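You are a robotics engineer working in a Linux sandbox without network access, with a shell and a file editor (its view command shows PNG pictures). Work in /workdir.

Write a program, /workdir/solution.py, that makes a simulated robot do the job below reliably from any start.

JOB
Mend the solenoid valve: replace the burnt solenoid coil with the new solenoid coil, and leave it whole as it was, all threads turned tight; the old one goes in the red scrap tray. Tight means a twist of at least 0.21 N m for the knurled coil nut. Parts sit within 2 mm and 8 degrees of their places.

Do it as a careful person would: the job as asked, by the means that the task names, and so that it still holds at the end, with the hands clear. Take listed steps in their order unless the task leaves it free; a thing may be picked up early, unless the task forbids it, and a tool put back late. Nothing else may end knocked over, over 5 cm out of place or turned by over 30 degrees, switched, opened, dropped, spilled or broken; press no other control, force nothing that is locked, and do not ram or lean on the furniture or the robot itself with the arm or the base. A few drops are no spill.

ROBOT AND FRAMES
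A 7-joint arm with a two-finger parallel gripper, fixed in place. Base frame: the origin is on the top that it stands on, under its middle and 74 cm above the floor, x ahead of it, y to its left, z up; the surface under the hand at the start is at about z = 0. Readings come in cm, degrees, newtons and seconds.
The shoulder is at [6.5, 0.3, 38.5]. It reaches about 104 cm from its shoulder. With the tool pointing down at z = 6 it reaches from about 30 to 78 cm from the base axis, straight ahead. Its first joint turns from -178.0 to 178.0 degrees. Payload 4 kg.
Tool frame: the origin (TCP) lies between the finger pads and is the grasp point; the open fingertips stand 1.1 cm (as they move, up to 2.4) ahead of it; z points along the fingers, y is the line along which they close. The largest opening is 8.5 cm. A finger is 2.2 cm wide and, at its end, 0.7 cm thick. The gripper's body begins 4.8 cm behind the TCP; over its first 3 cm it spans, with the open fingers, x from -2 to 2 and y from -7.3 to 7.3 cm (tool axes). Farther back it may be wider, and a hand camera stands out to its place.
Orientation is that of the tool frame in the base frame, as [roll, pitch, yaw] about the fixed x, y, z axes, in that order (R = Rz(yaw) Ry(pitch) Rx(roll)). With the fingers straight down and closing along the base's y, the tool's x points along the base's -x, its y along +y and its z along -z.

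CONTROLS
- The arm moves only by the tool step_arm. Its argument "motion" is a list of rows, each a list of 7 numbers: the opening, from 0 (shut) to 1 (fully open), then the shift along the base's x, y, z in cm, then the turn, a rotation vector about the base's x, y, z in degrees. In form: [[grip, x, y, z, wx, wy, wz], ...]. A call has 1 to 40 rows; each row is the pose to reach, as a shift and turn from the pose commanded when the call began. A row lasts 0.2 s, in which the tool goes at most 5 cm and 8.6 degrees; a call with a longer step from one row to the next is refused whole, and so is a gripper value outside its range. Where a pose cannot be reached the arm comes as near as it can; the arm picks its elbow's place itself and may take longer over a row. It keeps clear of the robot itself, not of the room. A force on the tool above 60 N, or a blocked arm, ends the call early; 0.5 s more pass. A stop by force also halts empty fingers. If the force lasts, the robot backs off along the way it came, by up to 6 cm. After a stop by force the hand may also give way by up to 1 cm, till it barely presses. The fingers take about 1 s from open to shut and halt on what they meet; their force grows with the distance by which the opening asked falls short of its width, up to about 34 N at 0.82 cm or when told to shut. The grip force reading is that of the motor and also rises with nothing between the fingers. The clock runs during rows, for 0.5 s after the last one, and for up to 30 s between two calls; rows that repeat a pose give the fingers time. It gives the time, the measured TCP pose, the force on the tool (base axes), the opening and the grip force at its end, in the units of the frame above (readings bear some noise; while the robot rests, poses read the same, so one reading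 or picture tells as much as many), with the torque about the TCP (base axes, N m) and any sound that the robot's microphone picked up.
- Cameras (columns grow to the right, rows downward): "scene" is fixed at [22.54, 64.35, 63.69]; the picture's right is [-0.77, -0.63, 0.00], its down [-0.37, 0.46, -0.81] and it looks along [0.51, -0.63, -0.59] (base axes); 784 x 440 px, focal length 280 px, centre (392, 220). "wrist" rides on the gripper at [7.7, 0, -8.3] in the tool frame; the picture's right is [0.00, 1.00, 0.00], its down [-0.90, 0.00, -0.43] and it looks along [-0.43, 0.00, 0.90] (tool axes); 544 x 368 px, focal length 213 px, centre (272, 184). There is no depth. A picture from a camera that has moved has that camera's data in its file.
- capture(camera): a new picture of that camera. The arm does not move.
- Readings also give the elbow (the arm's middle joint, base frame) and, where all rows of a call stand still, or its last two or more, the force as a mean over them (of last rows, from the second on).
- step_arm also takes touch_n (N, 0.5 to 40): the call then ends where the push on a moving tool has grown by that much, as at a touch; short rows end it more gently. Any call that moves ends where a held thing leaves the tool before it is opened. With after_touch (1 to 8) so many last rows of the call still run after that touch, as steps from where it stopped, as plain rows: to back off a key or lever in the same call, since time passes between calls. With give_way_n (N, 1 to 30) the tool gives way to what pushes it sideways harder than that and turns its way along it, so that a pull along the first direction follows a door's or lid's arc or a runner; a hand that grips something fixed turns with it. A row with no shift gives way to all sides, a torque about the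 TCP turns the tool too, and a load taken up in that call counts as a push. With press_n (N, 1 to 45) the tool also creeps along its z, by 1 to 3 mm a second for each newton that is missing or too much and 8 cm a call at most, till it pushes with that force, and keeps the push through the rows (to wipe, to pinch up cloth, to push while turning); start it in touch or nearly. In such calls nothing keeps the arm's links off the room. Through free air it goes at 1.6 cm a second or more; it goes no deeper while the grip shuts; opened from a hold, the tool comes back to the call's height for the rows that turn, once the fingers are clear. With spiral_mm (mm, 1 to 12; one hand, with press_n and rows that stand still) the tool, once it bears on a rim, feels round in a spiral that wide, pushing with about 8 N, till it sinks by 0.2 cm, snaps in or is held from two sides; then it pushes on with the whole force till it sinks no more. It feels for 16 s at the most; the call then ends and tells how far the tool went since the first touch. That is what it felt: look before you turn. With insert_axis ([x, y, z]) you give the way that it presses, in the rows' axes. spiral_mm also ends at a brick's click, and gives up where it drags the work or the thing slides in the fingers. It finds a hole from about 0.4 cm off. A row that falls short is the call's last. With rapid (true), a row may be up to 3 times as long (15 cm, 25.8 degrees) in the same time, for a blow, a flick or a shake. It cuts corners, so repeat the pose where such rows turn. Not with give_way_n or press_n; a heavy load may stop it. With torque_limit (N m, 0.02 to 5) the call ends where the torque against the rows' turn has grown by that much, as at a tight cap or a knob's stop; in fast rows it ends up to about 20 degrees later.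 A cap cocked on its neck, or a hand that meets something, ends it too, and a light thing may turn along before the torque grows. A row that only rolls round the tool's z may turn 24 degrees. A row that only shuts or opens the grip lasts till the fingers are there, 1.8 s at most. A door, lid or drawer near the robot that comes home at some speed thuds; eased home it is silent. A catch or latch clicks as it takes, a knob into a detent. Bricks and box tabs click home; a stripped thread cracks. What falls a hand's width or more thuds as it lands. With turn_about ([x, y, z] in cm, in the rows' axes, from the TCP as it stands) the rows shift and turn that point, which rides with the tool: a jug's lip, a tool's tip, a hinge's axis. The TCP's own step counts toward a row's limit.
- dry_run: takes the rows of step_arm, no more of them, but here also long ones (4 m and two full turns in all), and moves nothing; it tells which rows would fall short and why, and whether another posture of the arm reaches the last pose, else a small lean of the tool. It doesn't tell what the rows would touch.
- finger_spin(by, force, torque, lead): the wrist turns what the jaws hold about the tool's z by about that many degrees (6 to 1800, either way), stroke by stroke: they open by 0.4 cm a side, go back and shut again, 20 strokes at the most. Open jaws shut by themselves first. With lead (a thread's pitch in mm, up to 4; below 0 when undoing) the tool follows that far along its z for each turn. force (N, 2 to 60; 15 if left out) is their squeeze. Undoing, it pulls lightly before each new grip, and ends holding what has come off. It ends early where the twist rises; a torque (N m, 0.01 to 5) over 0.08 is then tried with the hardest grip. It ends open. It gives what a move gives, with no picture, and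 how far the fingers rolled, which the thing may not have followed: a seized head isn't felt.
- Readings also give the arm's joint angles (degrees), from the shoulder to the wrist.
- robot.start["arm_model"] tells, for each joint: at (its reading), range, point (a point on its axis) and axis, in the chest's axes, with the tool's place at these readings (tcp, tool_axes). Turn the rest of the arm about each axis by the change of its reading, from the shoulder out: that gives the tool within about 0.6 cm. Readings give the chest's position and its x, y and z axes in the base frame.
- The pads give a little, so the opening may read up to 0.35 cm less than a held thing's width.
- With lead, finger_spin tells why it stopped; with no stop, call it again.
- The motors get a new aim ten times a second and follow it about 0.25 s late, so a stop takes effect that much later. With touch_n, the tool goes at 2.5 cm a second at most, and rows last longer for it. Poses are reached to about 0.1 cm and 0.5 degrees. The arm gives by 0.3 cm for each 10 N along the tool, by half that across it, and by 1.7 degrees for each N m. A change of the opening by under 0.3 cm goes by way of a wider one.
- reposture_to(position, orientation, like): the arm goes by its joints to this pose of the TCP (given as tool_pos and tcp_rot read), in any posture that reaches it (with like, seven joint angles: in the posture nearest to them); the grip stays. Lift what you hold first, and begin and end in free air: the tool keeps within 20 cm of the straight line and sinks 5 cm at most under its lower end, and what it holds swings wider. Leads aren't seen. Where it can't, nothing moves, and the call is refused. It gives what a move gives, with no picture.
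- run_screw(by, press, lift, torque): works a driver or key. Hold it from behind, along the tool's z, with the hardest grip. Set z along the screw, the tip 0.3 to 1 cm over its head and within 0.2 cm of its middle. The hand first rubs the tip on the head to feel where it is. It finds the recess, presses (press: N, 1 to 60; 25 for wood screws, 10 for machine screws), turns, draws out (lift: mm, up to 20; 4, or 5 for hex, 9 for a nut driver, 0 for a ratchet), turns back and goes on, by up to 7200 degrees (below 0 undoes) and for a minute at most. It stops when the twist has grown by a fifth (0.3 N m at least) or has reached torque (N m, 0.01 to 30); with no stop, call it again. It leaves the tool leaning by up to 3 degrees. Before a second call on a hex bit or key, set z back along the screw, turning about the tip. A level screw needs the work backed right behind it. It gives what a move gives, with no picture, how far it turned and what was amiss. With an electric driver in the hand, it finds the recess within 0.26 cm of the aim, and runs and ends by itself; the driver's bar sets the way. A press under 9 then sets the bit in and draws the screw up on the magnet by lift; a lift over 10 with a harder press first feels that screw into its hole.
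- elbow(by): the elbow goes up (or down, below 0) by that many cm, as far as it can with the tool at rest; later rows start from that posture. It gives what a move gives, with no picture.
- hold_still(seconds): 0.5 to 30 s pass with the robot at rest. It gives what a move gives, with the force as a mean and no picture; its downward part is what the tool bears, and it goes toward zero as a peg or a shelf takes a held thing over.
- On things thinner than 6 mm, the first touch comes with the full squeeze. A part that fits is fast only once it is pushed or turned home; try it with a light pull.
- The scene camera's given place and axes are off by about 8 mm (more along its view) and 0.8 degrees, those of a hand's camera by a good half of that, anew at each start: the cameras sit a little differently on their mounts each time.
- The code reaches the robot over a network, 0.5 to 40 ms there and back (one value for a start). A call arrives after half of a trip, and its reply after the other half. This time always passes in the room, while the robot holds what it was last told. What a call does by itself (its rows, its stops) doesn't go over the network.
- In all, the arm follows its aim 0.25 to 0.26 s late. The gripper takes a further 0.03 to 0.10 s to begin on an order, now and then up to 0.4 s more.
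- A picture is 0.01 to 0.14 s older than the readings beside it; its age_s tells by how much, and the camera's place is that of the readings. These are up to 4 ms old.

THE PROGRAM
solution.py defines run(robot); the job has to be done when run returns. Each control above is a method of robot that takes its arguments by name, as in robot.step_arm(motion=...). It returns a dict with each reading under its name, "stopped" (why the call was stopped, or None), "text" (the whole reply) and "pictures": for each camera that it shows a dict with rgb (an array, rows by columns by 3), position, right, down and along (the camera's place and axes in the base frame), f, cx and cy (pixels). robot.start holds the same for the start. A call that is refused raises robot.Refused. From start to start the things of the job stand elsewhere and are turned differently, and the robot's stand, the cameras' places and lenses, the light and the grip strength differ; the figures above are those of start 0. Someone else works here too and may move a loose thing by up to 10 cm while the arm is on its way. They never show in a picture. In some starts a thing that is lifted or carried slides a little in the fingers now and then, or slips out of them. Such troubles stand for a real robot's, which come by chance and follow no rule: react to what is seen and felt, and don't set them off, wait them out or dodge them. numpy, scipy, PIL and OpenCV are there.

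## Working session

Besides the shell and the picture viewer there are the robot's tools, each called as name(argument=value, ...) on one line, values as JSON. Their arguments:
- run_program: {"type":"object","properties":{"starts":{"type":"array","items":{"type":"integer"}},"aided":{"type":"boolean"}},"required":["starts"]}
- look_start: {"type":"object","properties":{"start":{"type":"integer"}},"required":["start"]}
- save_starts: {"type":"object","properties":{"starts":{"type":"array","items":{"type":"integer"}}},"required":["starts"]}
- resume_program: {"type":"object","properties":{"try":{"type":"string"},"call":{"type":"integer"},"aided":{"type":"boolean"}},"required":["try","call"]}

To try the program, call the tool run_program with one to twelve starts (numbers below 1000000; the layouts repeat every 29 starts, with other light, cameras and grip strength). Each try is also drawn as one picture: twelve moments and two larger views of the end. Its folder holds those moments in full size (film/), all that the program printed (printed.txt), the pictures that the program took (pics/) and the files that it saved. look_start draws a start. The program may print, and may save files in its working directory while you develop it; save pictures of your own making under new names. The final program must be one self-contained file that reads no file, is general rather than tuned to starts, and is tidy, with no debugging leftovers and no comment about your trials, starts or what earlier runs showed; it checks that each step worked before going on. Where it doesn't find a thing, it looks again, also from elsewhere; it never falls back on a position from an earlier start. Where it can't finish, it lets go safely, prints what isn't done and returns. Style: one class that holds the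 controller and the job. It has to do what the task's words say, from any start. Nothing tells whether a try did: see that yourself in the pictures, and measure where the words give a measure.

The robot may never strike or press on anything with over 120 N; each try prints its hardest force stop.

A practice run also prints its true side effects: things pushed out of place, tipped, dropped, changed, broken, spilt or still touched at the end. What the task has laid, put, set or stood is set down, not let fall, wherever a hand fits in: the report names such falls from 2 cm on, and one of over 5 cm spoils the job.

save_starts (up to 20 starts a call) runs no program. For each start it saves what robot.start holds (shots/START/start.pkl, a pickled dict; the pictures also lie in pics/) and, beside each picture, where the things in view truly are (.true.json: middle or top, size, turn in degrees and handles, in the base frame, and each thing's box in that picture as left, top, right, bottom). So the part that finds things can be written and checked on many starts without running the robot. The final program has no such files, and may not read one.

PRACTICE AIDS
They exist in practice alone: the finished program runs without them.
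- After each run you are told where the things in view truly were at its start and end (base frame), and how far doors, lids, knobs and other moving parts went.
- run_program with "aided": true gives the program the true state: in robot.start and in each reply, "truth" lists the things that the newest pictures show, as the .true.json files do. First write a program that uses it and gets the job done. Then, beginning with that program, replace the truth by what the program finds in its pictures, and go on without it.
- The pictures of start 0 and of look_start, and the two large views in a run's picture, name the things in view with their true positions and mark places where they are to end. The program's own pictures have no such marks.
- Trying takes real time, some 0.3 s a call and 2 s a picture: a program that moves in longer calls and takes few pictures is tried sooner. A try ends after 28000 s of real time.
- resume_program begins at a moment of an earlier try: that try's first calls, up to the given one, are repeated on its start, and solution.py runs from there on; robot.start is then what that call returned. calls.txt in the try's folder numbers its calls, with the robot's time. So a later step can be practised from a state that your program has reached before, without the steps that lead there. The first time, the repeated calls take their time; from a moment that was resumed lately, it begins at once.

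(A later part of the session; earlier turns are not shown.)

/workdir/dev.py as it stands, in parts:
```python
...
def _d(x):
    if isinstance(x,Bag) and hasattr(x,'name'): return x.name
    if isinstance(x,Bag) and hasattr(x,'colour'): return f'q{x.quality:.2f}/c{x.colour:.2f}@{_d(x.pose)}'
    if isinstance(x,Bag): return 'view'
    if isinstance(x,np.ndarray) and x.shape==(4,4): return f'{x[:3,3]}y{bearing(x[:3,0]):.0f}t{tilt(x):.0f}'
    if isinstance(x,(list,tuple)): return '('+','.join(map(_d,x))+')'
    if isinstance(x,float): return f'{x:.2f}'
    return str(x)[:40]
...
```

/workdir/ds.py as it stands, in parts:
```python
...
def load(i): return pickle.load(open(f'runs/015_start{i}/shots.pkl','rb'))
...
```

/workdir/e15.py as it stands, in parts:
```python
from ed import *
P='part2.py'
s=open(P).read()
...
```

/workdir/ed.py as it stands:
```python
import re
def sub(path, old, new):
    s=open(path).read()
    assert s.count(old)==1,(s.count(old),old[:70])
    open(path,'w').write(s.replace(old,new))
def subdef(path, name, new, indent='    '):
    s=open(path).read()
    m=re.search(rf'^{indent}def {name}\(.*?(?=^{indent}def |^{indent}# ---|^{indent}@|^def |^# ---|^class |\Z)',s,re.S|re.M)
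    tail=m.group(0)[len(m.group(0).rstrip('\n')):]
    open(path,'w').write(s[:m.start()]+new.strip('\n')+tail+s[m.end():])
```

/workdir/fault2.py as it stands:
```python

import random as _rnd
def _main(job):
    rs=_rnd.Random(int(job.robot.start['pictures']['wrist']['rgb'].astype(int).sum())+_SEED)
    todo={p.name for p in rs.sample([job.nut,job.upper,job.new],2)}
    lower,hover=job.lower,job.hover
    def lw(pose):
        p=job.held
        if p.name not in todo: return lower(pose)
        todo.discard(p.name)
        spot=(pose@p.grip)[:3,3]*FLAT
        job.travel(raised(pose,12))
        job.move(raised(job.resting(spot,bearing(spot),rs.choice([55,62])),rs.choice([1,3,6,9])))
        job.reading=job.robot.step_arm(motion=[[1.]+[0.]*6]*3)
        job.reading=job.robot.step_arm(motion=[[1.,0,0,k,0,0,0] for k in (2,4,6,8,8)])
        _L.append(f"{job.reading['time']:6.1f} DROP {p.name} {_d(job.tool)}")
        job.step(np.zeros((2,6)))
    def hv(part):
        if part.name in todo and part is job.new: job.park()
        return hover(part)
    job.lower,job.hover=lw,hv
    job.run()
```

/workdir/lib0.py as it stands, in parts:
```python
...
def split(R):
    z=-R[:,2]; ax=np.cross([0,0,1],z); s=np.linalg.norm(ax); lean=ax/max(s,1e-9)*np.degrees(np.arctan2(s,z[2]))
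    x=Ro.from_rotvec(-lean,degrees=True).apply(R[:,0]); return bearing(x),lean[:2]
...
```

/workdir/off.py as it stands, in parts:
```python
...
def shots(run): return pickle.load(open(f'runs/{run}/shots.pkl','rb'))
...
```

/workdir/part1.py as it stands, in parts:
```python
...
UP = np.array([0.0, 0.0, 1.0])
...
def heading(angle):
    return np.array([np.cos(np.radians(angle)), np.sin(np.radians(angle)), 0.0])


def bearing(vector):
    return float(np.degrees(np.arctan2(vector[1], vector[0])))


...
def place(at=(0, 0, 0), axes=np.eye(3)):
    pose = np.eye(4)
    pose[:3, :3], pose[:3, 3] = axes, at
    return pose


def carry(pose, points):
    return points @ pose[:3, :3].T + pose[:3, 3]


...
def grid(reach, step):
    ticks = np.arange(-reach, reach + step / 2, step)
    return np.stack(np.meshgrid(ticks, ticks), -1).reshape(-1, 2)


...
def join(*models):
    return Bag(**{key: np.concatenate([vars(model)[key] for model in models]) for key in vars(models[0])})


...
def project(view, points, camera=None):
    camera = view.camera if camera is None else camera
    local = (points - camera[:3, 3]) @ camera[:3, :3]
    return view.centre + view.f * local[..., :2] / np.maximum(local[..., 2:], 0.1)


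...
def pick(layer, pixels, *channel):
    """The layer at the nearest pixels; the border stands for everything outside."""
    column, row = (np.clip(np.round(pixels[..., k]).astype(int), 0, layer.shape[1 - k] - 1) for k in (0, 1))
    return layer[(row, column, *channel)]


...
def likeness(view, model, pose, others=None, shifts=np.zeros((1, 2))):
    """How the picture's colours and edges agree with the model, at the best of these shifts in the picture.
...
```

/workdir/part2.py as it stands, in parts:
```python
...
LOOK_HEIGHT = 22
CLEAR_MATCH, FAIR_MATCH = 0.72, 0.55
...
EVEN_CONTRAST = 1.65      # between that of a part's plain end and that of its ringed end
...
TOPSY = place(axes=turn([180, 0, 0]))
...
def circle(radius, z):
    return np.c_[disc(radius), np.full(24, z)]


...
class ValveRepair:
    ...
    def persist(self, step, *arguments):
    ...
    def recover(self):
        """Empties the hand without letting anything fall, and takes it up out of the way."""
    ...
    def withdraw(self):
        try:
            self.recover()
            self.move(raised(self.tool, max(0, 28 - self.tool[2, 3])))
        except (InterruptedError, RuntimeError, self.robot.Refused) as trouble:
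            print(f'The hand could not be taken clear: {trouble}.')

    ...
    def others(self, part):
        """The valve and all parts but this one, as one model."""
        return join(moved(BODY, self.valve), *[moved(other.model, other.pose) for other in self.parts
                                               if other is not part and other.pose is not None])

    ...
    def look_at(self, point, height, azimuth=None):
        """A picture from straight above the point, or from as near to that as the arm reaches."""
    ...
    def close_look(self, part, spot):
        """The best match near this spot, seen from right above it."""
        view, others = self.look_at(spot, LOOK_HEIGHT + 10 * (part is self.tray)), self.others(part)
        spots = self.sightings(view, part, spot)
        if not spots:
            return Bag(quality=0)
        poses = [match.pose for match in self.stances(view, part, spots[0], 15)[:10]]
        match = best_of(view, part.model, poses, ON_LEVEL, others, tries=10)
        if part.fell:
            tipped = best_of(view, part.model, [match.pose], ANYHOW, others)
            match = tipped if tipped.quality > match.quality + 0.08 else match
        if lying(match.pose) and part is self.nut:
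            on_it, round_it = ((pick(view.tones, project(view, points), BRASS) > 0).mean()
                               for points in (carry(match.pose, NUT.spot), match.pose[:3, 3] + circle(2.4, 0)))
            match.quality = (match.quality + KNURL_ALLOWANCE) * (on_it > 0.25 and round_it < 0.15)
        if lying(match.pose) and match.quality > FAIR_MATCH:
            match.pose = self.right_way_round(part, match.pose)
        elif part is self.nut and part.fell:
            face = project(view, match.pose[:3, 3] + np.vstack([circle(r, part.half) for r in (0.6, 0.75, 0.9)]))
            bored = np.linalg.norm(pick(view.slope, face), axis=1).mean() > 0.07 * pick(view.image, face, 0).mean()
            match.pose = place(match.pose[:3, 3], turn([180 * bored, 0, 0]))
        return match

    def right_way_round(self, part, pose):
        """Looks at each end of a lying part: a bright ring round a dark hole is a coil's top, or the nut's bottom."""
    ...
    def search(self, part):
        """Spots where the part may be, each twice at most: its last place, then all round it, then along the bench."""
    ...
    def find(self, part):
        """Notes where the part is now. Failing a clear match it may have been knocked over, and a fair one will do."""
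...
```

```bash
cd /workdir; python3 - <<'E'
from ed import *
sub('part2.py',"            match.pose = self.right_way_round(part, match.pose)\n","            self.examine_ends(part, match)\n")
subdef('part2.py','right_way_round','''
    def examine_ends(self, part, match):
        """Looks at each end of a lying part: a bright ring round a dark hole is a coil's top, or the nut's bottom.

        What shows from neither end was a mere picture of the part.
        """
        ways, contrasts, colours = (match.pose, match.pose @ TOPSY), [], []
        for way in ways:
            view = self.look_at(carry(way, 17 * UP), LOOK_HEIGHT, bearing(way[:3, 2]))
            ring, hole = (project(view, carry(way, circle(r, part.half))) + grid(2, 1)[:, None] for r in (1.1, 0.3))
            contrast = (pick(view.image, ring, 1).mean(1) / (pick(view.image, hole, 1).mean(1) + 1)).max()
            contrasts.append(contrast if pick(view.free, ring).all() else EVEN_CONTRAST)
            colours.append(likeness(view, part.model, match.pose, self.others(part), grid(2, 1)).colour)
        marked = ways[np.argmax(contrasts)]
        match.pose = marked if part.lug else marked @ TOPSY
        match.quality *= max(colours) > 0.2
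''')
sub('dev.py','right_way_round','examine_ends')
E
cat > slipstat.py <<'E'
import re,glob,pickle,numpy as np
np.set_printoptions(precision=0,suppress=True)
ind=lambda l: len(l[7:])-len(l[7:].lstrip())
rows=[]
for f in sorted(glob.glob('runs/0[2-9]*/log.txt')):
    L=[l for l in open(f).read().split('\n') if l]
    for i,l in enumerate(L):
        if 'slipped out' in l and not (i+1<len(L) and 'slipped out' in L[i+1] and ind(L[i+1])>ind(l)):
            chain=[]; d=99; j=i
            while j>=0 and d>0:
                if ind(L[j])<d and '(' in L[j]: d=ind(L[j]); chain.append(L[j][7:].strip().split('(')[0])
                j-=1
            k=i+1
            while k<len(L) and ind(L[k])>ind(l) and 'DROP' not in L[k]: k+=1
            if any('DROP' in x or 'BIND' in x for x in L[i:k+1]): continue
            if any('slipped out' in x for x in L[i+1:k]): continue
            part=re.search(r'the ([a-z ]+) slipped',l)[1]
            rec=next((x for x in L[i:] if 'recover' in x),None)
            nxt=next((x for x in L[i+1:] if f'find({part})' in x),'')
            m=re.search(r'\[([-\d. ]+)\]y-?\d+t(\d+)',nxt)
            shot=next((int(x.split('#')[1]) for x in L[i+1:] if re.search(r' #\d+$',x)),None)
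            rows.append((f.split('/')[1],part,'>'.join(chain[::-1]),shot,np.array(m[1].split(),float) if m and '!!' not in nxt else None,m[2] if m else ''))
cache={}
for run,part,chain,shot,p,t in rows:
    try:
        if run not in cache: cache={run:pickle.load(open(f'runs/{run}/shots.pkl','rb'))}
        q=cache[run][shot]['poses'][part][:3,3]
    except Exception: continue
    print(run[:3],run[9:],part,chain,'z%.0f'%q[2], 'LOST' if p is None else 'went %.0f t%s z%.0f'%(np.linalg.norm((p-q)[:2]),t,p[2]))
E
python3 slipstat.py | sort -k3,4 -k5 | cut -c1-120
```

```text
054 180 burnt coil scrap>find>close_look>look_at z28 LOST
048 130 burnt coil scrap>take>move z11 went 0 t0 z8
048 136 burnt coil scrap>take>move z11 went 0 t0 z8
054 173 burnt coil scrap>take>move z11 went 0 t0 z8
048 126 burnt coil scrap>take>move z12 went 0 t0 z8
048 137 burnt coil scrap>take>move z12 went 0 t0 z8
048 138 burnt coil scrap>take>move z12 went 0 t0 z8
036 78 burnt coil scrap>take>move z17 went 0 t0 z8
025 39 burnt coil scrap>take>move z19 went 0 t0 z8
026 52 burnt coil scrap>take>move z19 went 0 t0 z8
048 137 coil nut screw_on>fetch>park>lower z6 went 0 t180 z1
048 137 coil nut screw_on>fetch>park>lower z6 went 2 t180 z1
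048 137 coil nut screw_on>fetch>park>lower z7 went 12 t0 z1
045 127 coil nut screw_on>fetch>park>lower z9 went 5 t180 z1
045 125 coil nut screw_on>fetch>park>lower>move z13 went 6 t0 z1
024 40 coil nut screw_on>fetch>take>move z6 LOST
020 22 coil nut screw_on>fetch>take>move z6 went 0 t0 z1
020 5 coil nut screw_on>fetch>take>move z6 went 0 t0 z1
036 73 coil nut screw_on>fetch>take>move z6 went 0 t0 z1
054 179 coil nut screw_on>fetch>take>move z6 went 0 t0 z1
020 17 coil nut screw_on>hover z19 went 1 t0 z1
038 97 coil nut screw_on>hover z19 went 29 t180 z1
048 133 coil nut screw_on>hover z20 went 3 t180 z1
024 42 coil nut screw_on>hover>move z19 went 5 t180 z1
025 41 coil nut screw_on>hover>move z20 went 0 t0 z1
036 71 coil nut screw_on>hover>move z22 went 1 t0 z17
040 109 coil nut screw_on>move z18 went 4 t0 z1
048 126 coil nut take_off>park z19 went 10 t180 z1
048 138 coil nut take_off>park z19 went 16 t0 z1
054 177 coil nut take_off>park z19 went 4 t0 z5
024 43 coil nut take_off>park>lower z19 went 1 t0 z1
024 40 coil nut take_off>park>lower z19 went 1 t90 z2
021 25 coil nut take_off>park>lower z19 went 2 t0 z1
038 93 coil nut take_off>park>lower z19 went 2 t0 z1
037 91 coil nut take_off>park>lower z19 went 4 t0 z1
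041 122 coil nut take_off>park>lower z19 went 4 t180 z1
023 9 coil nut take_off>park>lower z19 went 7 t0 z1
036 74 coil nut take_off>park>lower z19 went 8 t90 z6
026 53 coil nut take_off>park>lower z19 went 9 t0 z1
040 105 coil nut take_off>park>lower z5 went 0 t0 z1
027 68 coil nut take_off>park>lower z7 went 1 t0 z1
037 84 coil nut take_off>park>lower>move z3 went 0 t0 z1
024 55 coil nut take_off>park>lower>move z3 went 1 t0 z1
036 74 new coil put_on>fetch>take>move z7 went 0 t0 z2
040 109 new coil put_on>fetch>take>move z7 went 0 t0 z2
044 1014 new coil put_on>fetch>take>move z7 went 0 t0 z2
037 84 new coil put_on>fetch>take>move z7 went 1 t0 z2
020 16 new coil put_on>fetch>take>move z7 went 3 t0 z2
038 102 new coil put_on>fetch>take>move z7 went 3 t0 z2
040 104 new coil put_on>fetch>take>move z7 went 6 t90 z2
036 75 new coil put_on>slide_down>hover z19 went 19 t90 z2
024 42 new coil put_on>slide_down>hover>move z19 went 1 t0 z2
037 81 new coil put_on>slide_down>hover>move z19 went 20 t0 z2
045 127 new coil put_on>slide_down>hover>move z19 went 3 t0 z2
048 137 new coil put_on>slide_down>hover>move z19 went 3 t0 z2
022 9 new coil put_on>slide_down>park z7 went 30 t180 z2
045 126 sound coil put_on>fetch>park>lower z22 LOST
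027 54 sound coil put_on>fetch>park>lower>move z9 went 6 t90 z2
040 104 sound coil put_on>fetch>take>move z7 went 0 t0 z2
053 1037 sound coil put_on>fetch>take>move z7 went 0 t0 z2
054 183 sound coil put_on>fetch>take>move z7 went 0 t0 z2
036 78 sound coil put_on>fetch>take>move z7 went 1 t0 z2
038 93 sound coil put_on>fetch>take>move z7 went 1 t0 z2
020 22 sound coil put_on>fetch>take>move z7 went 2 t0 z2
037 87 sound coil put_on>fetch>take>move z7 went 2 t0 z2
040 104 sound coil put_on>fetch>take>move z7 went 2 t0 z2
037 89 sound coil put_on>fetch>take>move z7 went 3 t0 z2
054 183 sound coil put_on>slide_down>hover z19 went 5 t0 z2
027 54 sound coil put_on>slide_down>hover>move z17 went 10 t180 z2
048 126 sound coil put_on>slide_down>hover>move z18 went 6 t90 z2
024 43 sound coil put_on>slide_down>hover>move z19 went 0 t0 z2
041 121 sound coil put_on>slide_down>hover>move z19 went 0 t0 z2
040 107 sound coil put_on>slide_down>hover>move z19 went 13 t90 z2
022 9 sound coil take_off>park z19 went 35 t90 z2
023 9 sound coil take_off>park z20 went 12 t0 z2
038 97 sound coil take_off>park>lower z19 went 2 t90 z2
026 54 sound coil take_off>park>lower z20 went 49 t90 z2
027 64 sound coil take_off>park>lower z20 went 7 t90 z2
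024 43 sound coil take_off>take>move z20 went 0 t0 z13
024 55 spacer put_on>fetch>take>move z5 went 0 t0 z0
036 77 spacer put_on>fetch>take>move z5 went 0 t0 z0
037 89 spacer put_on>fetch>take>move z5 went 0 t0 z0
054 177 spacer put_on>fetch>take>move z5 went 0 t0 z0
041 118 spacer put_on>fetch>take>move z5 went 1 t0 z0
024 55 spacer put_on>fetch>take>move z6 went 0 t0 z0
027 64 spacer put_on>fetch>take>move z6 went 0 t0 z0
024 40 spacer put_on>slide_down>hover z19 went 7 t0 z0
027 61 spacer put_on>slide_down>hover>move z13 went 0 t0 z0
026 52 spacer put_on>slide_down>hover>move z13 went 1 t0 z0
040 106 spacer put_on>slide_down>hover>move z15 went 1 t0 z0
020 15 spacer put_on>slide_down>hover>move z17 went 0 t0 z0
025 30 spacer put_on>slide_down>hover>move z17 went 0 t0 z0
022 9 spacer put_on>slide_down>hover>move z19 went 0 t0 z0
025 30 spacer put_on>slide_down>hover>move z19 went 1 t0 z0
036 71 spacer put_on>slide_down>hover>move z19 went 1 t0 z0
027 64 spacer take_off>park>lower z19 went 1 t0 z0
036 73 spacer take_off>park>lower z19 went 1 t0 z0
054 182 spacer take_off>park>lower z5 went 0 t0 z0
041 122 spacer take_off>park>lower>move z3 went 0 t0 z0
048 133 spacer take_off>take>move z14 went 0 t0 z10
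025 30 spacer take_off>take>move z18 went 0 t0 z10
037 84 spacer take_off>take>move z18 went 0 t0 z10
```

```bash
cd /workdir; python3 - <<'E'
from ed import *
sub('part2.py','''        """The best match near this spot, seen from right above it."""
        view, others = self.look_at(spot, LOOK_HEIGHT + 10 * (part is self.tray)), self.others(part)
''','''        """The best match near this spot, seen from right above it; a loaded hand stays low."""
        view = self.look_at(spot, LOOK_HEIGHT - 5 if self.held else LOOK_HEIGHT + 10 * (part is self.tray))
        others = self.others(part)
''')
E
(cat part1.py part2.py dev.py; echo '_SEED=1'; cat fault2.py) > solution.py; python3 -c "import ast;ast.parse(open('solution.py').read())"
```

```text
(no output)
```

run_program(starts=[184,185,186,187,188,189,190,191,192,193,194,195], aided=true)

```text
start 184: the program ran to its end; ended at 775 s after 382 calls; force stops 0; side effects: none; picture: runs/055_start184/film.png
truly, at the start (base frame, cm): solenoid coil middle [61.3, 37.5, 2.2], turned -143.0 degrees; coil spacer middle [55.2, 18.4, 10.3], turned -135.0 degrees; solenoid coil middle [54.8, 18.7, 12.8], turned -135.0 degrees; knurled coil nut middle [55.2, 18.4, 15.8], turned -135.0 degrees; burnt solenoid coil middle [54.8, 18.7, 7.7], turned -135.0 degrees; red scrap tray top [38.2, -2.8, 0.4], turned -135.0 degrees; scrap tray middle [38.2, -2.8, 1.5], turned -135.0 degrees
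truly, at the end (base frame, cm): solenoid coil middle [54.8, 18.7, 7.7], turned -135.0 degrees; coil spacer middle [55.1, 18.4, 10.2], turned -131.0 degrees; solenoid coil middle [54.8, 18.8, 12.8], turned -135.0 degrees; knurled coil nut middle [55.2, 18.4, 15.8], turned 166.0 degrees; burnt solenoid coil middle [38.6, -3.0, 2.6], turned 86.0 degrees; red scrap tray top [38.2, -2.8, 0.4], turned -135.0 degrees; leaflet middle [84.9, 6.3, 13.3], turned -139.0 degrees; scrap tray middle [38.2, -2.8, 1.5], turned -135.0 degrees
real 671 troubles ['coil nut slipped out of', 'new coil slipped out of', 'coil nut slipped out of']

start 185: the program ran to its end; ended at 376 s after 176 calls; force stops 0; side effects: wm upper on the floor; picture: runs/055_start185/film.png
truly, at the start (base frame, cm): solenoid coil middle [44.4, 23.7, 2.2], turned 145.0 degrees; coil spacer middle [36.8, 31.1, 10.3], turned 45.0 degrees; solenoid coil middle [37.1, 30.8, 12.8], turned 45.0 degrees; knurled coil nut middle [36.8, 31.1, 15.8], turned 45.0 degrees; burnt solenoid coil middle [37.1, 30.8, 7.7], turned 45.0 degrees; red scrap tray top [53.7, 52.3, 0.4], turned 45.0 degrees
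truly, at the end (base frame, cm): solenoid coil middle [44.4, 23.7, 2.2], turned 145.0 degrees; coil spacer middle [36.8, 31.1, 10.3], turned 45.0 degrees; knurled coil nut middle [52.9, 31.0, 0.9], turned -109.0 degrees; burnt solenoid coil middle [37.1, 30.8, 7.7], turned 45.0 degrees; red scrap tray top [53.7, 52.3, 0.4], turned 45.0 degrees; lid middle [-42.4, 42.4, 15.3], turned -130.0 degrees; leaflet middle [10.4, 54.0, 13.3], turned 47.0 degrees; penetrating oil can middle [-42.4, 42.4, 8.1], turned -130.0 degrees; leaflet middle [-15.7, 83.5, 13.3], turned -135.0 degrees
Stopped: the sound coil is not to be found. Not done: take off the sound coil; take off the spacer; scrap the burnt coil; fit the new coil; fit the spacer; fit the sound coil; screw the nut tight; check the tray; check the valve.
real 380 troubles ['sound coil slipped out ', 'sound coil is not to be']

start 186: the program ran to its end; ended at 852 s after 427 calls; force stops 1, the hardest at 60 N; side effects: none; picture: runs/055_start186/film.png
truly, at the start (base frame, cm): solenoid coil middle [42.3, 30.5, 2.2], turned -25.0 degrees; coil spacer middle [34.0, 38.0, 10.3], turned 90.0 degrees; solenoid coil middle [34.5, 38.0, 12.8], turned 90.0 degrees; knurled coil nut middle [34.0, 38.0, 15.8], turned 90.0 degrees; burnt solenoid coil middle [34.5, 38.0, 7.7], turned 90.0 degrees; red scrap tray top [31.0, 65.0, 0.4], turned 90.0 degrees; leaflet middle [4.8, 44.3, 13.3], turned 100.0 degrees
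truly, at the end (base frame, cm): solenoid coil middle [34.4, 38.0, 7.7], turned 91.0 degrees; solenoid coil middle [34.4, 38.0, 12.8], turned 90.0 degrees; knurled coil nut middle [34.0, 38.0, 15.8], turned 179.0 degrees; burnt solenoid coil middle [31.1, 65.4, 2.6], turned 155.0 degrees; red scrap tray top [31.0, 65.0, 0.4], turned 90.0 degrees; leaflet middle [4.8, 44.3, 13.3], turned 100.0 degrees; scrap tray middle [31.0, 65.0, 1.5], turned 90.0 degrees
real 737 troubles ['ped in row 15: the forc', 'spacer slipped out of t', 'new coil slipped out of', 'fingers missed the new ']

start 187: the program ran to its end; ended at 875 s after 425 calls; force stops 0; side effects: none; picture: runs/055_start187/film.png
truly, at the start (base frame, cm): solenoid coil middle [28.6, 41.2, 2.2], turned 108.0 degrees; coil spacer middle [29.0, 53.0, 10.3], turned 90.0 degrees; solenoid coil middle [29.5, 53.0, 12.8], turned 90.0 degrees; knurled coil nut middle [29.0, 53.0, 15.8], turned 90.0 degrees; burnt solenoid coil middle [29.5, 53.0, 7.7], turned 90.0 degrees; red scrap tray top [26.0, 80.0, 0.4], turned 90.0 degrees; leaflet middle [2.9, 48.7, 13.3], turned 78.0 degrees
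truly, at the end (base frame, cm): solenoid coil middle [29.4, 53.0, 7.7], turned 92.0 degrees; solenoid coil middle [29.5, 53.0, 12.8], turned 90.0 degrees; knurled coil nut middle [29.0, 53.0, 15.8], turned 173.0 degrees; burnt solenoid coil middle [26.7, 82.2, 2.6], turned 164.0 degrees; red scrap tray top [26.0, 80.0, 0.4], turned 90.0 degrees; leaflet middle [2.9, 48.7, 13.3], turned 78.0 degrees; scrap tray middle [26.0, 80.0, 1.5], turned 90.0 degrees
real 745 troubles ['sound coil slipped out ', 'new coil slipped out of', 'fingers missed the new ']

start 188: the program ran to its end; ended at 813 s after 410 calls; force stops 0; side effects: none; picture: runs/055_start188/film.png
truly, at the start (base frame, cm): solenoid coil middle [34.7, 40.4, 2.2], turned -69.0 degrees; coil spacer middle [19.0, 53.0, 10.3], turned 90.0 degrees; solenoid coil middle [19.5, 53.0, 12.8], turned 90.0 degrees; knurled coil nut middle [19.0, 53.0, 15.8], turned 90.0 degrees; burnt solenoid coil middle [19.5, 53.0, 7.7], turned 90.0 degrees; red scrap tray top [16.0, 80.0, 0.4], turned 90.0 degrees; leaflet middle [-8.7, 45.7, 13.3], turned 84.0 degrees
truly, at the end (base frame, cm): solenoid coil middle [19.4, 53.0, 7.7], turned 90.0 degrees; solenoid coil middle [19.5, 53.0, 12.8], turned 89.0 degrees; knurled coil nut middle [19.0, 53.0, 15.8], turned -66.0 degrees; burnt solenoid coil middle [15.9, 79.8, 2.6], turned 168.0 degrees; red scrap tray top [16.0, 80.0, 0.4], turned 90.0 degrees; leaflet middle [-8.7, 45.7, 13.3], turned 84.0 degrees; scrap tray middle [16.0, 80.0, 1.5], turned 90.0 degrees
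real 631 troubles ['coil nut slipped out of', 'sound coil slipped out ', 'new coil slipped out of', 'new coil is no longer w']

start 189: the program ran to its end; ended at 891 s after 436 calls; force stops 0; side effects: none; picture: runs/055_start189/film.png
truly, at the start (base frame, cm): solenoid coil middle [36.8, 34.9, 2.2], turned 21.0 degrees; coil spacer middle [29.0, 53.0, 10.3], turned 90.0 degrees; solenoid coil middle [29.5, 53.0, 12.8], turned 90.0 degrees; knurled coil nut middle [29.0, 53.0, 15.8], turned 90.0 degrees; burnt solenoid coil middle [29.5, 53.0, 7.7], turned 90.0 degrees; red scrap tray top [26.0, 80.0, 0.4], turned 90.0 degrees
truly, at the end (base frame, cm): solenoid coil middle [29.5, 53.0, 7.7], turned 91.0 degrees; solenoid coil middle [29.5, 53.0, 12.8], turned 90.0 degrees; knurled coil nut middle [29.0, 53.0, 15.8], turned 149.0 degrees; burnt solenoid coil middle [25.9, 79.1, 2.6], turned 160.0 degrees; red scrap tray top [26.0, 80.0, 0.4], turned 90.0 degrees; leaflet middle [3.6, 52.1, 13.3], turned 103.0 degrees; scrap tray middle [26.0, 80.0, 1.5], turned 90.0 degrees
real 739 troubles ['coil nut slipped out of', 'new coil slipped out of', 'spacer is no longer whe']

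start 190: the program ran to its end; ended at 815 s after 408 calls; force stops 0; side effects: none; picture: runs/055_start190/film.png
truly, at the start (base frame, cm): solenoid coil middle [37.6, 31.7, 2.2], turned 90.0 degrees; coil spacer middle [43.0, 21.0, 10.3], turned 0.0 degrees; solenoid coil middle [43.0, 20.5, 12.8], turned 0.0 degrees; knurled coil nut middle [43.0, 21.0, 15.8], turned 0.0 degrees; burnt solenoid coil middle [43.0, 20.5, 7.7], turned 0.0 degrees; red scrap tray top [70.0, 24.0, 0.4], turned 0.0 degrees
truly, at the end (base frame, cm): solenoid coil middle [43.0, 20.5, 7.7], turned 0.0 degrees; coil spacer middle [43.0, 20.9, 10.2], turned 1.0 degrees; solenoid coil middle [43.0, 20.5, 12.8], turned 0.0 degrees; knurled coil nut middle [43.0, 21.0, 15.8], turned 77.0 degrees; burnt solenoid coil middle [70.5, 24.1, 2.6], turned 105.0 degrees; red scrap tray top [70.0, 24.0, 0.4], turned 0.0 degrees; leaflet middle [50.2, 47.8, 13.3], turned -8.0 degrees; scrap tray middle [70.0, 24.0, 1.5], turned 0.0 degrees
real 626 troubles ['coil nut slipped out of', 'new coil slipped out of']

start 191: the program ran to its end; ended at 847 s after 406 calls; force stops 0; side effects: none; picture: runs/055_start191/film.png
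truly, at the start (base frame, cm): solenoid coil middle [32.8, 34.8, 2.2], turned -104.0 degrees; coil spacer middle [29.0, 53.0, 10.3], turned 90.0 degrees; solenoid coil middle [29.5, 53.0, 12.8], turned 90.0 degrees; knurled coil nut middle [29.0, 53.0, 15.8], turned 90.0 degrees; burnt solenoid coil middle [29.5, 53.0, 7.7], turned 90.0 degrees
truly, at the end (base frame, cm): solenoid coil middle [29.5, 53.0, 7.7], turned 88.0 degrees; solenoid coil middle [29.5, 53.0, 12.8], turned 90.0 degrees; knurled coil nut middle [29.0, 53.0, 15.8], turned 157.0 degrees; burnt solenoid coil middle [26.5, 81.5, 2.6], turned 163.0 degrees; red scrap tray top [26.0, 80.0, 0.4], turned 90.0 degrees; leaflet middle [0.0, 52.0, 13.3], turned 92.0 degrees; scrap tray middle [26.0, 80.0, 1.5], turned 90.0 degrees
real 577 troubles ['coil nut slipped out of', 'fingers missed the new ', 'new coil slipped out of']

start 192: the program ran to its end; ended at 817 s after 391 calls; force stops 0; side effects: none; picture: runs/055_start192/film.png
truly, at the start (base frame, cm): solenoid coil middle [37.1, 26.3, 2.2], turned 142.0 degrees; coil spacer middle [29.0, 43.0, 10.3], turned 90.0 degrees; solenoid coil middle [29.5, 43.0, 12.8], turned 90.0 degrees; knurled coil nut middle [29.0, 43.0, 15.8], turned 90.0 degrees; burnt solenoid coil middle [29.5, 43.0, 7.7], turned 90.0 degrees; red scrap tray top [26.0, 70.0, 0.4], turned 90.0 degrees
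truly, at the end (base frame, cm): solenoid coil middle [29.5, 43.0, 7.7], turned 89.0 degrees; coil spacer middle [29.0, 43.0, 10.2], turned 90.0 degrees; solenoid coil middle [29.5, 42.9, 12.8], turned 87.0 degrees; knurled coil nut middle [29.0, 43.0, 15.8], turned 28.0 degrees; burnt solenoid coil middle [26.1, 70.2, 2.6], turned 159.0 degrees; red scrap tray top [26.0, 70.0, 0.4], turned 90.0 degrees; leaflet middle [-2.9, 44.1, 13.3], turned 90.0 degrees; scrap tray middle [26.0, 70.0, 1.5], turned 90.0 degrees
real 575 troubles ['coil nut slipped out of', 'sound coil slipped out ']

start 193: the program ran to its end; ended at 1009 s after 527 calls; force stops 0; side effects: none; picture: runs/055_start193/film.png
truly, at the start (base frame, cm): solenoid coil middle [30.7, 32.1, 2.2], turned -112.0 degrees; coil spacer middle [29.0, 53.0, 10.3], turned 90.0 degrees; solenoid coil middle [29.5, 53.0, 12.8], turned 90.0 degrees; knurled coil nut middle [29.0, 53.0, 15.8], turned 90.0 degrees; burnt solenoid coil middle [29.5, 53.0, 7.7], turned 90.0 degrees; red scrap tray top [26.0, 80.0, 0.4], turned 90.0 degrees
truly, at the end (base frame, cm): solenoid coil middle [29.5, 53.0, 7.7], turned 90.0 degrees; coil spacer middle [29.1, 53.0, 10.2], turned 90.0 degrees; solenoid coil middle [29.5, 53.0, 12.8], turned 90.0 degrees; knurled coil nut middle [29.0, 53.0, 15.8], turned 118.0 degrees; burnt solenoid coil middle [25.7, 79.8, 2.6], turned 163.0 degrees; red scrap tray top [26.0, 80.0, 0.4], turned 90.0 degrees; scrap tray middle [26.0, 80.0, 1.5], turned 90.0 degrees; leaflet middle [-5.0, 50.7, 13.3], turned 72.0 degrees
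real 708 troubles ['coil nut slipped out of', 'new coil slipped out of', 'new coil slipped out of', 'fingers missed the coil', 'coil nut slipped out of', 'coil nut slipped out of']

start 194: the program ran to its end; ended at 703 s after 365 calls; force stops 0; side effects: none; picture: runs/055_start194/film.png
truly, at the start (base frame, cm): solenoid coil middle [21.9, 81.9, 2.2], turned 173.0 degrees; solenoid coil middle [25.5, 52.0, 12.8], turned -90.0 degrees; knurled coil nut middle [26.0, 52.0, 15.8], turned -90.0 degrees; burnt solenoid coil middle [25.5, 52.0, 7.7], turned -90.0 degrees; red scrap tray top [29.0, 25.0, 0.4], turned -90.0 degrees; scrap tray middle [29.0, 25.0, 1.5], turned -90.0 degrees
truly, at the end (base frame, cm): solenoid coil middle [25.5, 52.0, 7.7], turned -92.0 degrees; solenoid coil middle [25.5, 52.0, 12.8], turned -90.0 degrees; knurled coil nut middle [26.0, 52.0, 15.8], turned -4.0 degrees; burnt solenoid coil middle [29.4, 25.7, 2.6], turned 131.0 degrees; red scrap tray top [29.0, 25.0, 0.4], turned -90.0 degrees; leaflet middle [56.2, 62.7, 13.3], turned -99.0 degrees; scrap tray middle [29.0, 25.0, 1.5], turned -90.0 degrees
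real 597 troubles ['coil nut slipped out of', 'new coil slipped out of', 'new coil slipped out of']

start 195: the program ran to its end; ended at 903 s after 445 calls; force stops 0; side effects: none; picture: runs/055_start195/film.png
truly, at the start (base frame, cm): solenoid coil middle [41.0, 36.8, 2.2], turned -20.0 degrees; coil spacer middle [34.0, 48.0, 10.3], turned 90.0 degrees; solenoid coil middle [34.5, 48.0, 12.8], turned 90.0 degrees; knurled coil nut middle [34.0, 48.0, 15.8], turned 90.0 degrees; burnt solenoid coil middle [34.5, 48.0, 7.7], turned 90.0 degrees; red scrap tray top [31.0, 75.0, 0.4], turned 90.0 degrees
truly, at the end (base frame, cm): solenoid coil middle [34.5, 48.0, 7.7], turned 90.0 degrees; solenoid coil middle [34.4, 48.0, 12.8], turned 90.0 degrees; knurled coil nut middle [34.0, 48.0, 15.8], turned 173.0 degrees; burnt solenoid coil middle [31.2, 75.6, 2.6], turned 162.0 degrees; red scrap tray top [31.0, 75.0, 0.4], turned 90.0 degrees; leaflet middle [1.3, 48.6, 13.3], turned 95.0 degrees; scrap tray middle [31.0, 75.0, 1.5], turned 90.0 degrees
real 634 troubles ['sound coil slipped out ', 'new coil slipped out of', 'sound coil slipped out ']
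```

```bash
cd /workdir; cp final_v8.py solution.py; grep -n -B12 -A8 'the forc' runs/055_start186/log.txt | grep -v twist | sed -e 's/  */ /g' | cut -c1-200 | head -50; echo; grep -E 'DROP|slipped' runs/055_start185/log.txt | cut -c1-160; for s in $(seq 184 195); do grep 'close_look(scrap' runs/055_start$s/log.txt | sed -e 's/.*-> \(q[0-9.]*\).*/\1/' | tr '\n' ' '; echo; done
```

```text
59- 167.8 clasp(coil nut) -> [33.99 38.03 18.4 ]y-62t180 F[-0.3, -0.2, 0.3] T0.0 g2.94 38.6 q[81, 43, 45, 100, -38, 53, -82]
62- 184.9 clasp(coil nut) -> [33.98 38.05 18.5 ]y-62t180 F[-1.6, 0.4, 0.5] T-0.02 g2.99 38.6 q[81, 43, 45, 100, -37, 53, -83]
64- 191.9 move() -> False [33.98 38.04 20.67]y158t180 F[-0.1, 0.1, -1.3] T-0.01 g2.99 38.9 q[43, 36, -16, 97, 12, 49, 94]
65- 193.4 park() -> 
66- 193.4 gauge() -> True [33.96 38.04 18.8 ]y-135t1 grip [0.02 0. 1.87]y-66t179 gap 2.99
67- 193.4 #12
68- 193.4 choose() -> [46.98 40. 2.6 ]y-0t180 
69- 193.4 lower([46.98 40. 2.6 ]y-0t180) -> [46.58 40.11 8.65]y-0t180 F[-0.7, 0.6, 0.0] T-0.02 g4.7 0.1 q[56, 57, 22, 80, -25, 48, -27]
70- 200.9 move() -> True [46.96 40.2 2.66]y-0t180 F[-0.4, -0.2, -0.4] T0.0 g2.99 38.7 q[55, 64, 21, 78, -28, 43, -25]
71: 207.8 take_off(sound coil) -> !!InterruptedError('stopped in row 15: the force on the tool passed its limit at 60 N (the r 
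72- 207.8 find(sound coil) -> [33.97 38.03 12.85]y-0t0
73- 207.8 seen_on_stem(sound coil) -> True [33.97 38.03 12.85]y-0t0
74- 207.8 move() -> False [46.77 39.87 22.2 ]y-0t180 F[0.7, -0.3, 0.2] T0.01 g4.7 0.1 q[58, 46, 25, 75, -20, 63, -30]
75- 211.2 #13
76- 211.2 take(sound coil) -> [34.03 37.96 19.62]y-0t0
77- 215.0 move() -> False [33.79 37.95 14.4 ]y0t180 F[-0.2, -0.2, 0.0] T-0.06 g6.0 0.0 q[68, 42, 22, 102, -23, 40, -33]
78- 219.0 clasp(sound coil) -> [33.99 38.01 14.51]y0t180 F[-0.2, 0.1, 1.1] T-0.02 g4.18 38.3 q[68, 43, 22, 101, -23, 41, -33]
79- 220.5 move() -> False [34.05 37.97 21.28]y0t180 F[-0.5, -0.1, -1.8] T0.01 g4.18 37.4 q[71, 36, 27, 98, -20, 51, -36]
80: 224.1 park() -> !!InterruptedError('stopped in row 15: the force on the tool passed its limit at 60 N (the r 
81- 224.1 gauge() -> True [34.03 38.04 19.64]y-0t0 grip [-0.02 -0.07 1.64]y1t180 gap 4.18
82- 224.1 #14
83- 224.1 choose() -> [47.02 48.93 3.8 ]y0t180 
84- 232.4 recover() -> 
85- 232.4 park() -> !!InterruptedError('the sound coil slipped out of the fingers') 
86- 232.4 gauge() -> False [47.55 49.31 7.67]y37t55 grip [-0.02 -0.07 1.64]y1t180 gap 4.18
87- 232.4 #15
88- 232.4 choose() -> [47.02 48.93 3.8 ]y0t180 

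 198.7 take_off(sound coil) -> !!InterruptedError('the sound coil slipped out of the fingers') 
 216.4  park() -> !!InterruptedError('the sound coil slipped out of the fingers') 
 227.5 DROP sound coil [43.35 12.6  19.31]y-18t149
q1.15 q1.15 q1.09 q1.07 q1.09 
q1.11 
q1.11 q1.11 q1.10 q1.05 q1.07 
q1.14 q1.13 q1.19 q1.05 q1.10 
q1.14 q1.13 q0.94 q1.11 q1.09 
q1.14 q1.13 q1.06 q1.09 q1.10 
q1.16 q1.13 q0.92 q1.07 q1.11 
q1.14 q1.15 q1.10 q1.08 q1.12 
q1.10 q1.12 q1.01 q0.92 q0.98 
q1.12 q1.11 q1.09 q1.10 q1.09 
q1.18 q1.17 q1.12 q1.11 q1.08 
q1.17 q1.15 q1.10 q1.07 q1.10 
```

```bash
cd /workdir; cat fault6.py; (cat part1.py part2.py dev.py; echo '_SEED=1'; cat fault6.py) > solution.py
```

```text
def _main(job):
    for s in ((job.find_valve,),(job.find,job.tray),(job.find,job.new)): job.persist(*s)
    out=[]
    for key in ('nut','spacer','upper'):
        p=getattr(job,key); q=Bag(**vars(p)); q.fell=True; setattr(job,key,q)
        for far in (False,True):
            try:
                m=job.search(q,far); out.append(f'{key} {_d(m) if m.quality>0.5 else 0}')
            except InterruptedError as e:
                out.append(f'{p.name} EXC {str(e)[:70]}'); job.recover()
        setattr(job,key,p)
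    print('; '.join(out)); job.withdraw()
```

run_program(starts=[177,196,197,198,199,200,201,202], aided=true)

```text
start 177: the program ran to its end; ended at 44 s after 27 calls; force stops 0; side effects: none; picture: runs/056_start177/film.png
truly, at the start (base frame, cm): solenoid coil middle [33.5, 37.8, 2.2], turned 99.0 degrees; coil spacer middle [19.0, 53.0, 10.3], turned 90.0 degrees; solenoid coil middle [19.5, 53.0, 12.8], turned 90.0 degrees; knurled coil nut middle [19.0, 53.0, 15.8], turned 90.0 degrees; burnt solenoid coil middle [19.5, 53.0, 7.7], turned 90.0 degrees; red scrap tray top [16.0, 80.0, 0.4], turned 90.0 degrees; leaflet middle [-1.9, 48.0, 13.3], turned 85.0 degrees
truly, at the end (base frame, cm): solenoid coil middle [33.5, 37.8, 2.2], turned 99.0 degrees; coil spacer middle [19.0, 53.0, 10.3], turned 90.0 degrees; solenoid coil middle [19.5, 53.0, 12.8], turned 90.0 degrees; knurled coil nut middle [19.0, 53.0, 15.8], turned 90.0 degrees; burnt solenoid coil middle [19.5, 53.0, 7.7], turned 90.0 degrees; red scrap tray top [16.0, 80.0, 0.4], turned 90.0 degrees; leaflet middle [-1.9, 48.0, 13.3], turned 85.0 degrees
Traceback (most recent call last):
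  File "solution.py", line 1312, in run
    try: globals().get('_main',ValveRepair.run)(job)
         ~~~~~~~~~~~~~~~~~~~~~~~~~~~~~~~~~~~~~~^^^^^
  File "solution.py", line 1326, in _main
    m=job.search(q,far); out.append(f'{key} {_d(m) if m.quality>0.5 else 0}')
TypeError: ValveRepair.search() takes 2 positional arguments but 3 were given

real 53 troubles []

start 196: the program ran to its end; ended at 48 s after 26 calls; force stops 0; side effects: none; picture: runs/056_start196/film.png
truly, at the start (base frame, cm): solenoid coil middle [47.8, 21.9, 2.2], turned -32.0 degrees; coil spacer middle [34.0, 48.0, 10.3], turned 90.0 degrees; solenoid coil middle [34.5, 48.0, 12.8], turned 90.0 degrees; knurled coil nut middle [34.0, 48.0, 15.8], turned 90.0 degrees; burnt solenoid coil middle [34.5, 48.0, 7.7], turned 90.0 degrees
truly, at the end (base frame, cm): solenoid coil middle [47.8, 21.9, 2.2], turned -32.0 degrees; coil spacer middle [34.0, 48.0, 10.3], turned 90.0 degrees; solenoid coil middle [34.5, 48.0, 12.8], turned 90.0 degrees; knurled coil nut middle [34.0, 48.0, 15.8], turned 90.0 degrees; burnt solenoid coil middle [34.5, 48.0, 7.7], turned 90.0 degrees
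Traceback (most recent call last):
  File "solution.py", line 1312, in run
    try: globals().get('_main',ValveRepair.run)(job)
         ~~~~~~~~~~~~~~~~~~~~~~~~~~~~~~~~~~~~~~^^^^^
  File "solution.py", line 1326, in _main
    m=job.search(q,far); out.append(f'{key} {_d(m) if m.quality>0.5 else 0}')
TypeError: ValveRepair.search() takes 2 positional arguments but 3 were given

real 57 troubles []

start 197: the program ran to its end; ended at 49 s after 26 calls; force stops 0; side effects: none; picture: runs/056_start197/film.png
truly, at the start (base frame, cm): solenoid coil middle [43.1, 48.0, 2.2], turned 171.0 degrees; coil spacer middle [29.0, 53.0, 10.3], turned 90.0 degrees; solenoid coil middle [29.5, 53.0, 12.8], turned 90.0 degrees; knurled coil nut middle [29.0, 53.0, 15.8], turned 90.0 degrees; burnt solenoid coil middle [29.5, 53.0, 7.7], turned 90.0 degrees
truly, at the end (base frame, cm): solenoid coil middle [43.1, 48.0, 2.2], turned 171.0 degrees; coil spacer middle [29.0, 53.0, 10.3], turned 90.0 degrees; solenoid coil middle [29.5, 53.0, 12.8], turned 90.0 degrees; knurled coil nut middle [29.0, 53.0, 15.8], turned 90.0 degrees; burnt solenoid coil middle [29.5, 53.0, 7.7], turned 90.0 degrees; leaflet middle [3.3, 46.8, 13.3], turned 97.0 degrees
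Traceback (most recent call last):
  File "solution.py", line 1312, in run
    try: globals().get('_main',ValveRepair.run)(job)
         ~~~~~~~~~~~~~~~~~~~~~~~~~~~~~~~~~~~~~~^^^^^
  File "solution.py", line 1326, in _main
    m=job.search(q,far); out.append(f'{key} {_d(m) if m.quality>0.5 else 0}')
TypeError: ValveRepair.search() takes 2 positional arguments but 3 were given

real 59 troubles []

start 198: the program ran to its end; ended at 47 s after 26 calls; force stops 0; side effects: none; picture: runs/056_start198/film.png
truly, at the start (base frame, cm): solenoid coil middle [51.1, -28.1, 2.2], turned 128.0 degrees; solenoid coil middle [53.0, -19.5, 12.8], turned 0.0 degrees; knurled coil nut middle [53.0, -19.0, 15.8], turned 0.0 degrees; burnt solenoid coil middle [53.0, -19.5, 7.7], turned 0.0 degrees; red scrap tray top [80.0, -16.0, 0.4], turned 0.0 degrees
truly, at the end (base frame, cm): solenoid coil middle [51.1, -28.1, 2.2], turned 128.0 degrees; coil spacer middle [53.0, -19.0, 10.3], turned 0.0 degrees; solenoid coil middle [53.0, -19.5, 12.8], turned 0.0 degrees; knurled coil nut middle [53.0, -19.0, 15.8], turned 0.0 degrees; burnt solenoid coil middle [53.0, -19.5, 7.7], turned 0.0 degrees; red scrap tray top [80.0, -16.0, 0.4], turned 0.0 degrees; scrap tray middle [80.0, -16.0, 1.5], turned 0.0 degrees; leaflet middle [45.5, 14.2, 13.3], turned 17.0 degrees
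Traceback (most recent call last):
  File "solution.py", line 1312, in run
    try: globals().get('_main',ValveRepair.run)(job)
         ~~~~~~~~~~~~~~~~~~~~~~~~~~~~~~~~~~~~~~^^^^^
  File "solution.py", line 1326, in _main
    m=job.search(q,far); out.append(f'{key} {_d(m) if m.quality>0.5 else 0}')
TypeError: ValveRepair.search() takes 2 positional arguments but 3 were given

real 54 troubles []

start 199: the program ran to its end; ended at 46 s after 26 calls; force stops 0; side effects: none; picture: runs/056_start199/film.png
truly, at the start (base frame, cm): solenoid coil middle [39.5, 29.5, 2.2], turned -79.0 degrees; coil spacer middle [34.0, 48.0, 10.3], turned 90.0 degrees; solenoid coil middle [34.5, 48.0, 12.8], turned 90.0 degrees; knurled coil nut middle [34.0, 48.0, 15.8], turned 90.0 degrees; burnt solenoid coil middle [34.5, 48.0, 7.7], turned 90.0 degrees; red scrap tray top [31.0, 75.0, 0.4], turned 90.0 degrees; leaflet middle [9.2, 58.6, 13.3], turned 78.0 degrees
truly, at the end (base frame, cm): solenoid coil middle [39.5, 29.5, 2.2], turned -79.0 degrees; coil spacer middle [34.0, 48.0, 10.3], turned 90.0 degrees; solenoid coil middle [34.5, 48.0, 12.8], turned 90.0 degrees; knurled coil nut middle [34.0, 48.0, 15.8], turned 90.0 degrees; burnt solenoid coil middle [34.5, 48.0, 7.7], turned 90.0 degrees; red scrap tray top [31.0, 75.0, 0.4], turned 90.0 degrees; leaflet middle [9.2, 58.6, 13.3], turned 78.0 degrees
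Traceback (most recent call last):
  File "solution.py", line 1312, in run
    try: globals().get('_main',ValveRepair.run)(job)
         ~~~~~~~~~~~~~~~~~~~~~~~~~~~~~~~~~~~~~~^^^^^
  File "solution.py", line 1326, in _main
    m=job.search(q,far); out.append(f'{key} {_d(m) if m.quality>0.5 else 0}')
TypeError: ValveRepair.search() takes 2 positional arguments but 3 were given

real 55 troubles []

start 200: the program ran to its end; ended at 51 s after 26 calls; force stops 0; side effects: none; picture: runs/056_start200/film.png
truly, at the start (base frame, cm): solenoid coil middle [58.9, -11.1, 2.2], turned -89.0 degrees; coil spacer middle [53.0, 1.0, 10.3], turned 0.0 degrees; solenoid coil middle [53.0, 0.5, 12.8], turned 0.0 degrees; knurled coil nut middle [53.0, 1.0, 15.8], turned 0.0 degrees; burnt solenoid coil middle [53.0, 0.5, 7.7], turned 0.0 degrees; red scrap tray top [80.0, 4.0, 0.4], turned 0.0 degrees
truly, at the end (base frame, cm): solenoid coil middle [58.9, -11.1, 2.2], turned -89.0 degrees; coil spacer middle [53.0, 1.0, 10.3], turned 0.0 degrees; solenoid coil middle [53.0, 0.5, 12.8], turned 0.0 degrees; knurled coil nut middle [53.0, 1.0, 15.8], turned 0.0 degrees; burnt solenoid coil middle [53.0, 0.5, 7.7], turned 0.0 degrees; red scrap tray top [80.0, 4.0, 0.4], turned 0.0 degrees; leaflet middle [40.2, 21.9, 13.3], turned 9.0 degrees; scrap tray middle [80.0, 4.0, 1.5], turned 0.0 degrees
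Traceback (most recent call last):
  File "solution.py", line 1312, in run
    try: globals().get('_main',ValveRepair.run)(job)
         ~~~~~~~~~~~~~~~~~~~~~~~~~~~~~~~~~~~~~~^^^^^
  File "solution.py", line 1326, in _main
    m=job.search(q,far); out.append(f'{key} {_d(m) if m.quality>0.5 else 0}')
TypeError: ValveRepair.search() takes 2 positional arguments but 3 were given

real 62 troubles []

start 201: the program ran to its end; ended at 54 s after 26 calls; force stops 0; side effects: none; picture: runs/056_start201/film.png
truly, at the start (base frame, cm): solenoid coil middle [65.6, 35.2, 2.2], turned -36.0 degrees; coil spacer middle [55.2, 18.4, 10.3], turned -135.0 degrees; solenoid coil middle [54.8, 18.7, 12.8], turned -135.0 degrees; knurled coil nut middle [55.2, 18.4, 15.8], turned -135.0 degrees; burnt solenoid coil middle [54.8, 18.7, 7.7], turned -135.0 degrees; red scrap tray top [38.2, -2.8, 0.4], turned -135.0 degrees; torch middle [50.9, -45.3, 2.2], turned -110.0 degrees; scrap tray middle [38.2, -2.8, 1.5], turned -135.0 degrees
truly, at the end (base frame, cm): solenoid coil middle [65.6, 35.2, 2.2], turned -36.0 degrees; coil spacer middle [55.2, 18.4, 10.3], turned -135.0 degrees; solenoid coil middle [54.8, 18.7, 12.8], turned -135.0 degrees; knurled coil nut middle [55.2, 18.4, 15.8], turned -135.0 degrees; burnt solenoid coil middle [54.8, 18.7, 7.7], turned -135.0 degrees; red scrap tray top [38.2, -2.8, 0.4], turned -135.0 degrees; leaflet middle [81.3, 2.1, 13.3], turned -153.0 degrees
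Traceback (most recent call last):
  File "solution.py", line 1312, in run
    try: globals().get('_main',ValveRepair.run)(job)
         ~~~~~~~~~~~~~~~~~~~~~~~~~~~~~~~~~~~~~~^^^^^
  File "solution.py", line 1326, in _main
    m=job.search(q,far); out.append(f'{key} {_d(m) if m.quality>0.5 else 0}')
TypeError: ValveRepair.search() takes 2 positional arguments but 3 were given

real 66 troubles []

start 202: the program ran to its end; ended at 49 s after 26 calls; force stops 0; side effects: none; picture: runs/056_start202/film.png
truly, at the start (base frame, cm): solenoid coil middle [56.9, 19.3, 2.2], turned 5.0 degrees; coil spacer middle [43.8, 24.1, 10.3], turned 45.0 degrees; solenoid coil middle [44.2, 23.7, 12.8], turned 45.0 degrees; knurled coil nut middle [43.8, 24.1, 15.8], turned 45.0 degrees; burnt solenoid coil middle [44.2, 23.7, 7.7], turned 45.0 degrees; red scrap tray top [60.8, 45.3, 0.4], turned 45.0 degrees; leaflet middle [19.7, 41.9, 13.3], turned 39.0 degrees; scrap tray middle [60.8, 45.3, 1.5], turned 45.0 degrees
truly, at the end (base frame, cm): solenoid coil middle [56.9, 19.3, 2.2], turned 5.0 degrees; coil spacer middle [43.8, 24.1, 10.3], turned 45.0 degrees; solenoid coil middle [44.2, 23.7, 12.8], turned 45.0 degrees; knurled coil nut middle [43.8, 24.1, 15.8], turned 45.0 degrees; burnt solenoid coil middle [44.2, 23.7, 7.7], turned 45.0 degrees; red scrap tray top [60.8, 45.3, 0.4], turned 45.0 degrees; scrap tray middle [60.8, 45.3, 1.5], turned 45.0 degrees; leaflet middle [19.7, 41.9, 13.3], turned 39.0 degrees
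Traceback (most recent call last):
  File "solution.py", line 1312, in run
    try: globals().get('_main',ValveRepair.run)(job)
         ~~~~~~~~~~~~~~~~~~~~~~~~~~~~~~~~~~~~~~^^^^^
  File "solution.py", line 1326, in _main
    m=job.search(q,far); out.append(f'{key} {_d(m) if m.quality>0.5 else 0}')
TypeError: ValveRepair.search() takes 2 positional arguments but 3 were given

real 60 troubles []
```

```bash
cd /workdir; cat > fault6.py <<'E'

def _main(job):
    for s in ((job.find_valve,),(job.find,job.tray),(job.find,job.new)): job.persist(*s)
    out=[]
    for key in ('nut','upper'):
        p=getattr(job,key); q=Bag(**vars(p)); q.fell=True; setattr(job,key,q)
        q.pose=place(job.stem+9*heading(bearing(job.valve[:3,1]))+12*UP)
        try:
            for spot in job.search(q):
                m=job.close_look(q,spot)
                if m.quality>FAIR_MATCH: out.append(f'{key} {_d(m)}')
        except InterruptedError as e:
            out.append(f'{p.name} EXC {str(e)[:70]}'); job.recover()
        setattr(job,key,p)
    print('; '.join(out)); job.withdraw()
E
(cat part1.py part2.py dev.py; echo '_SEED=1'; cat fault6.py) > solution.py
```

```text
(no output)
```

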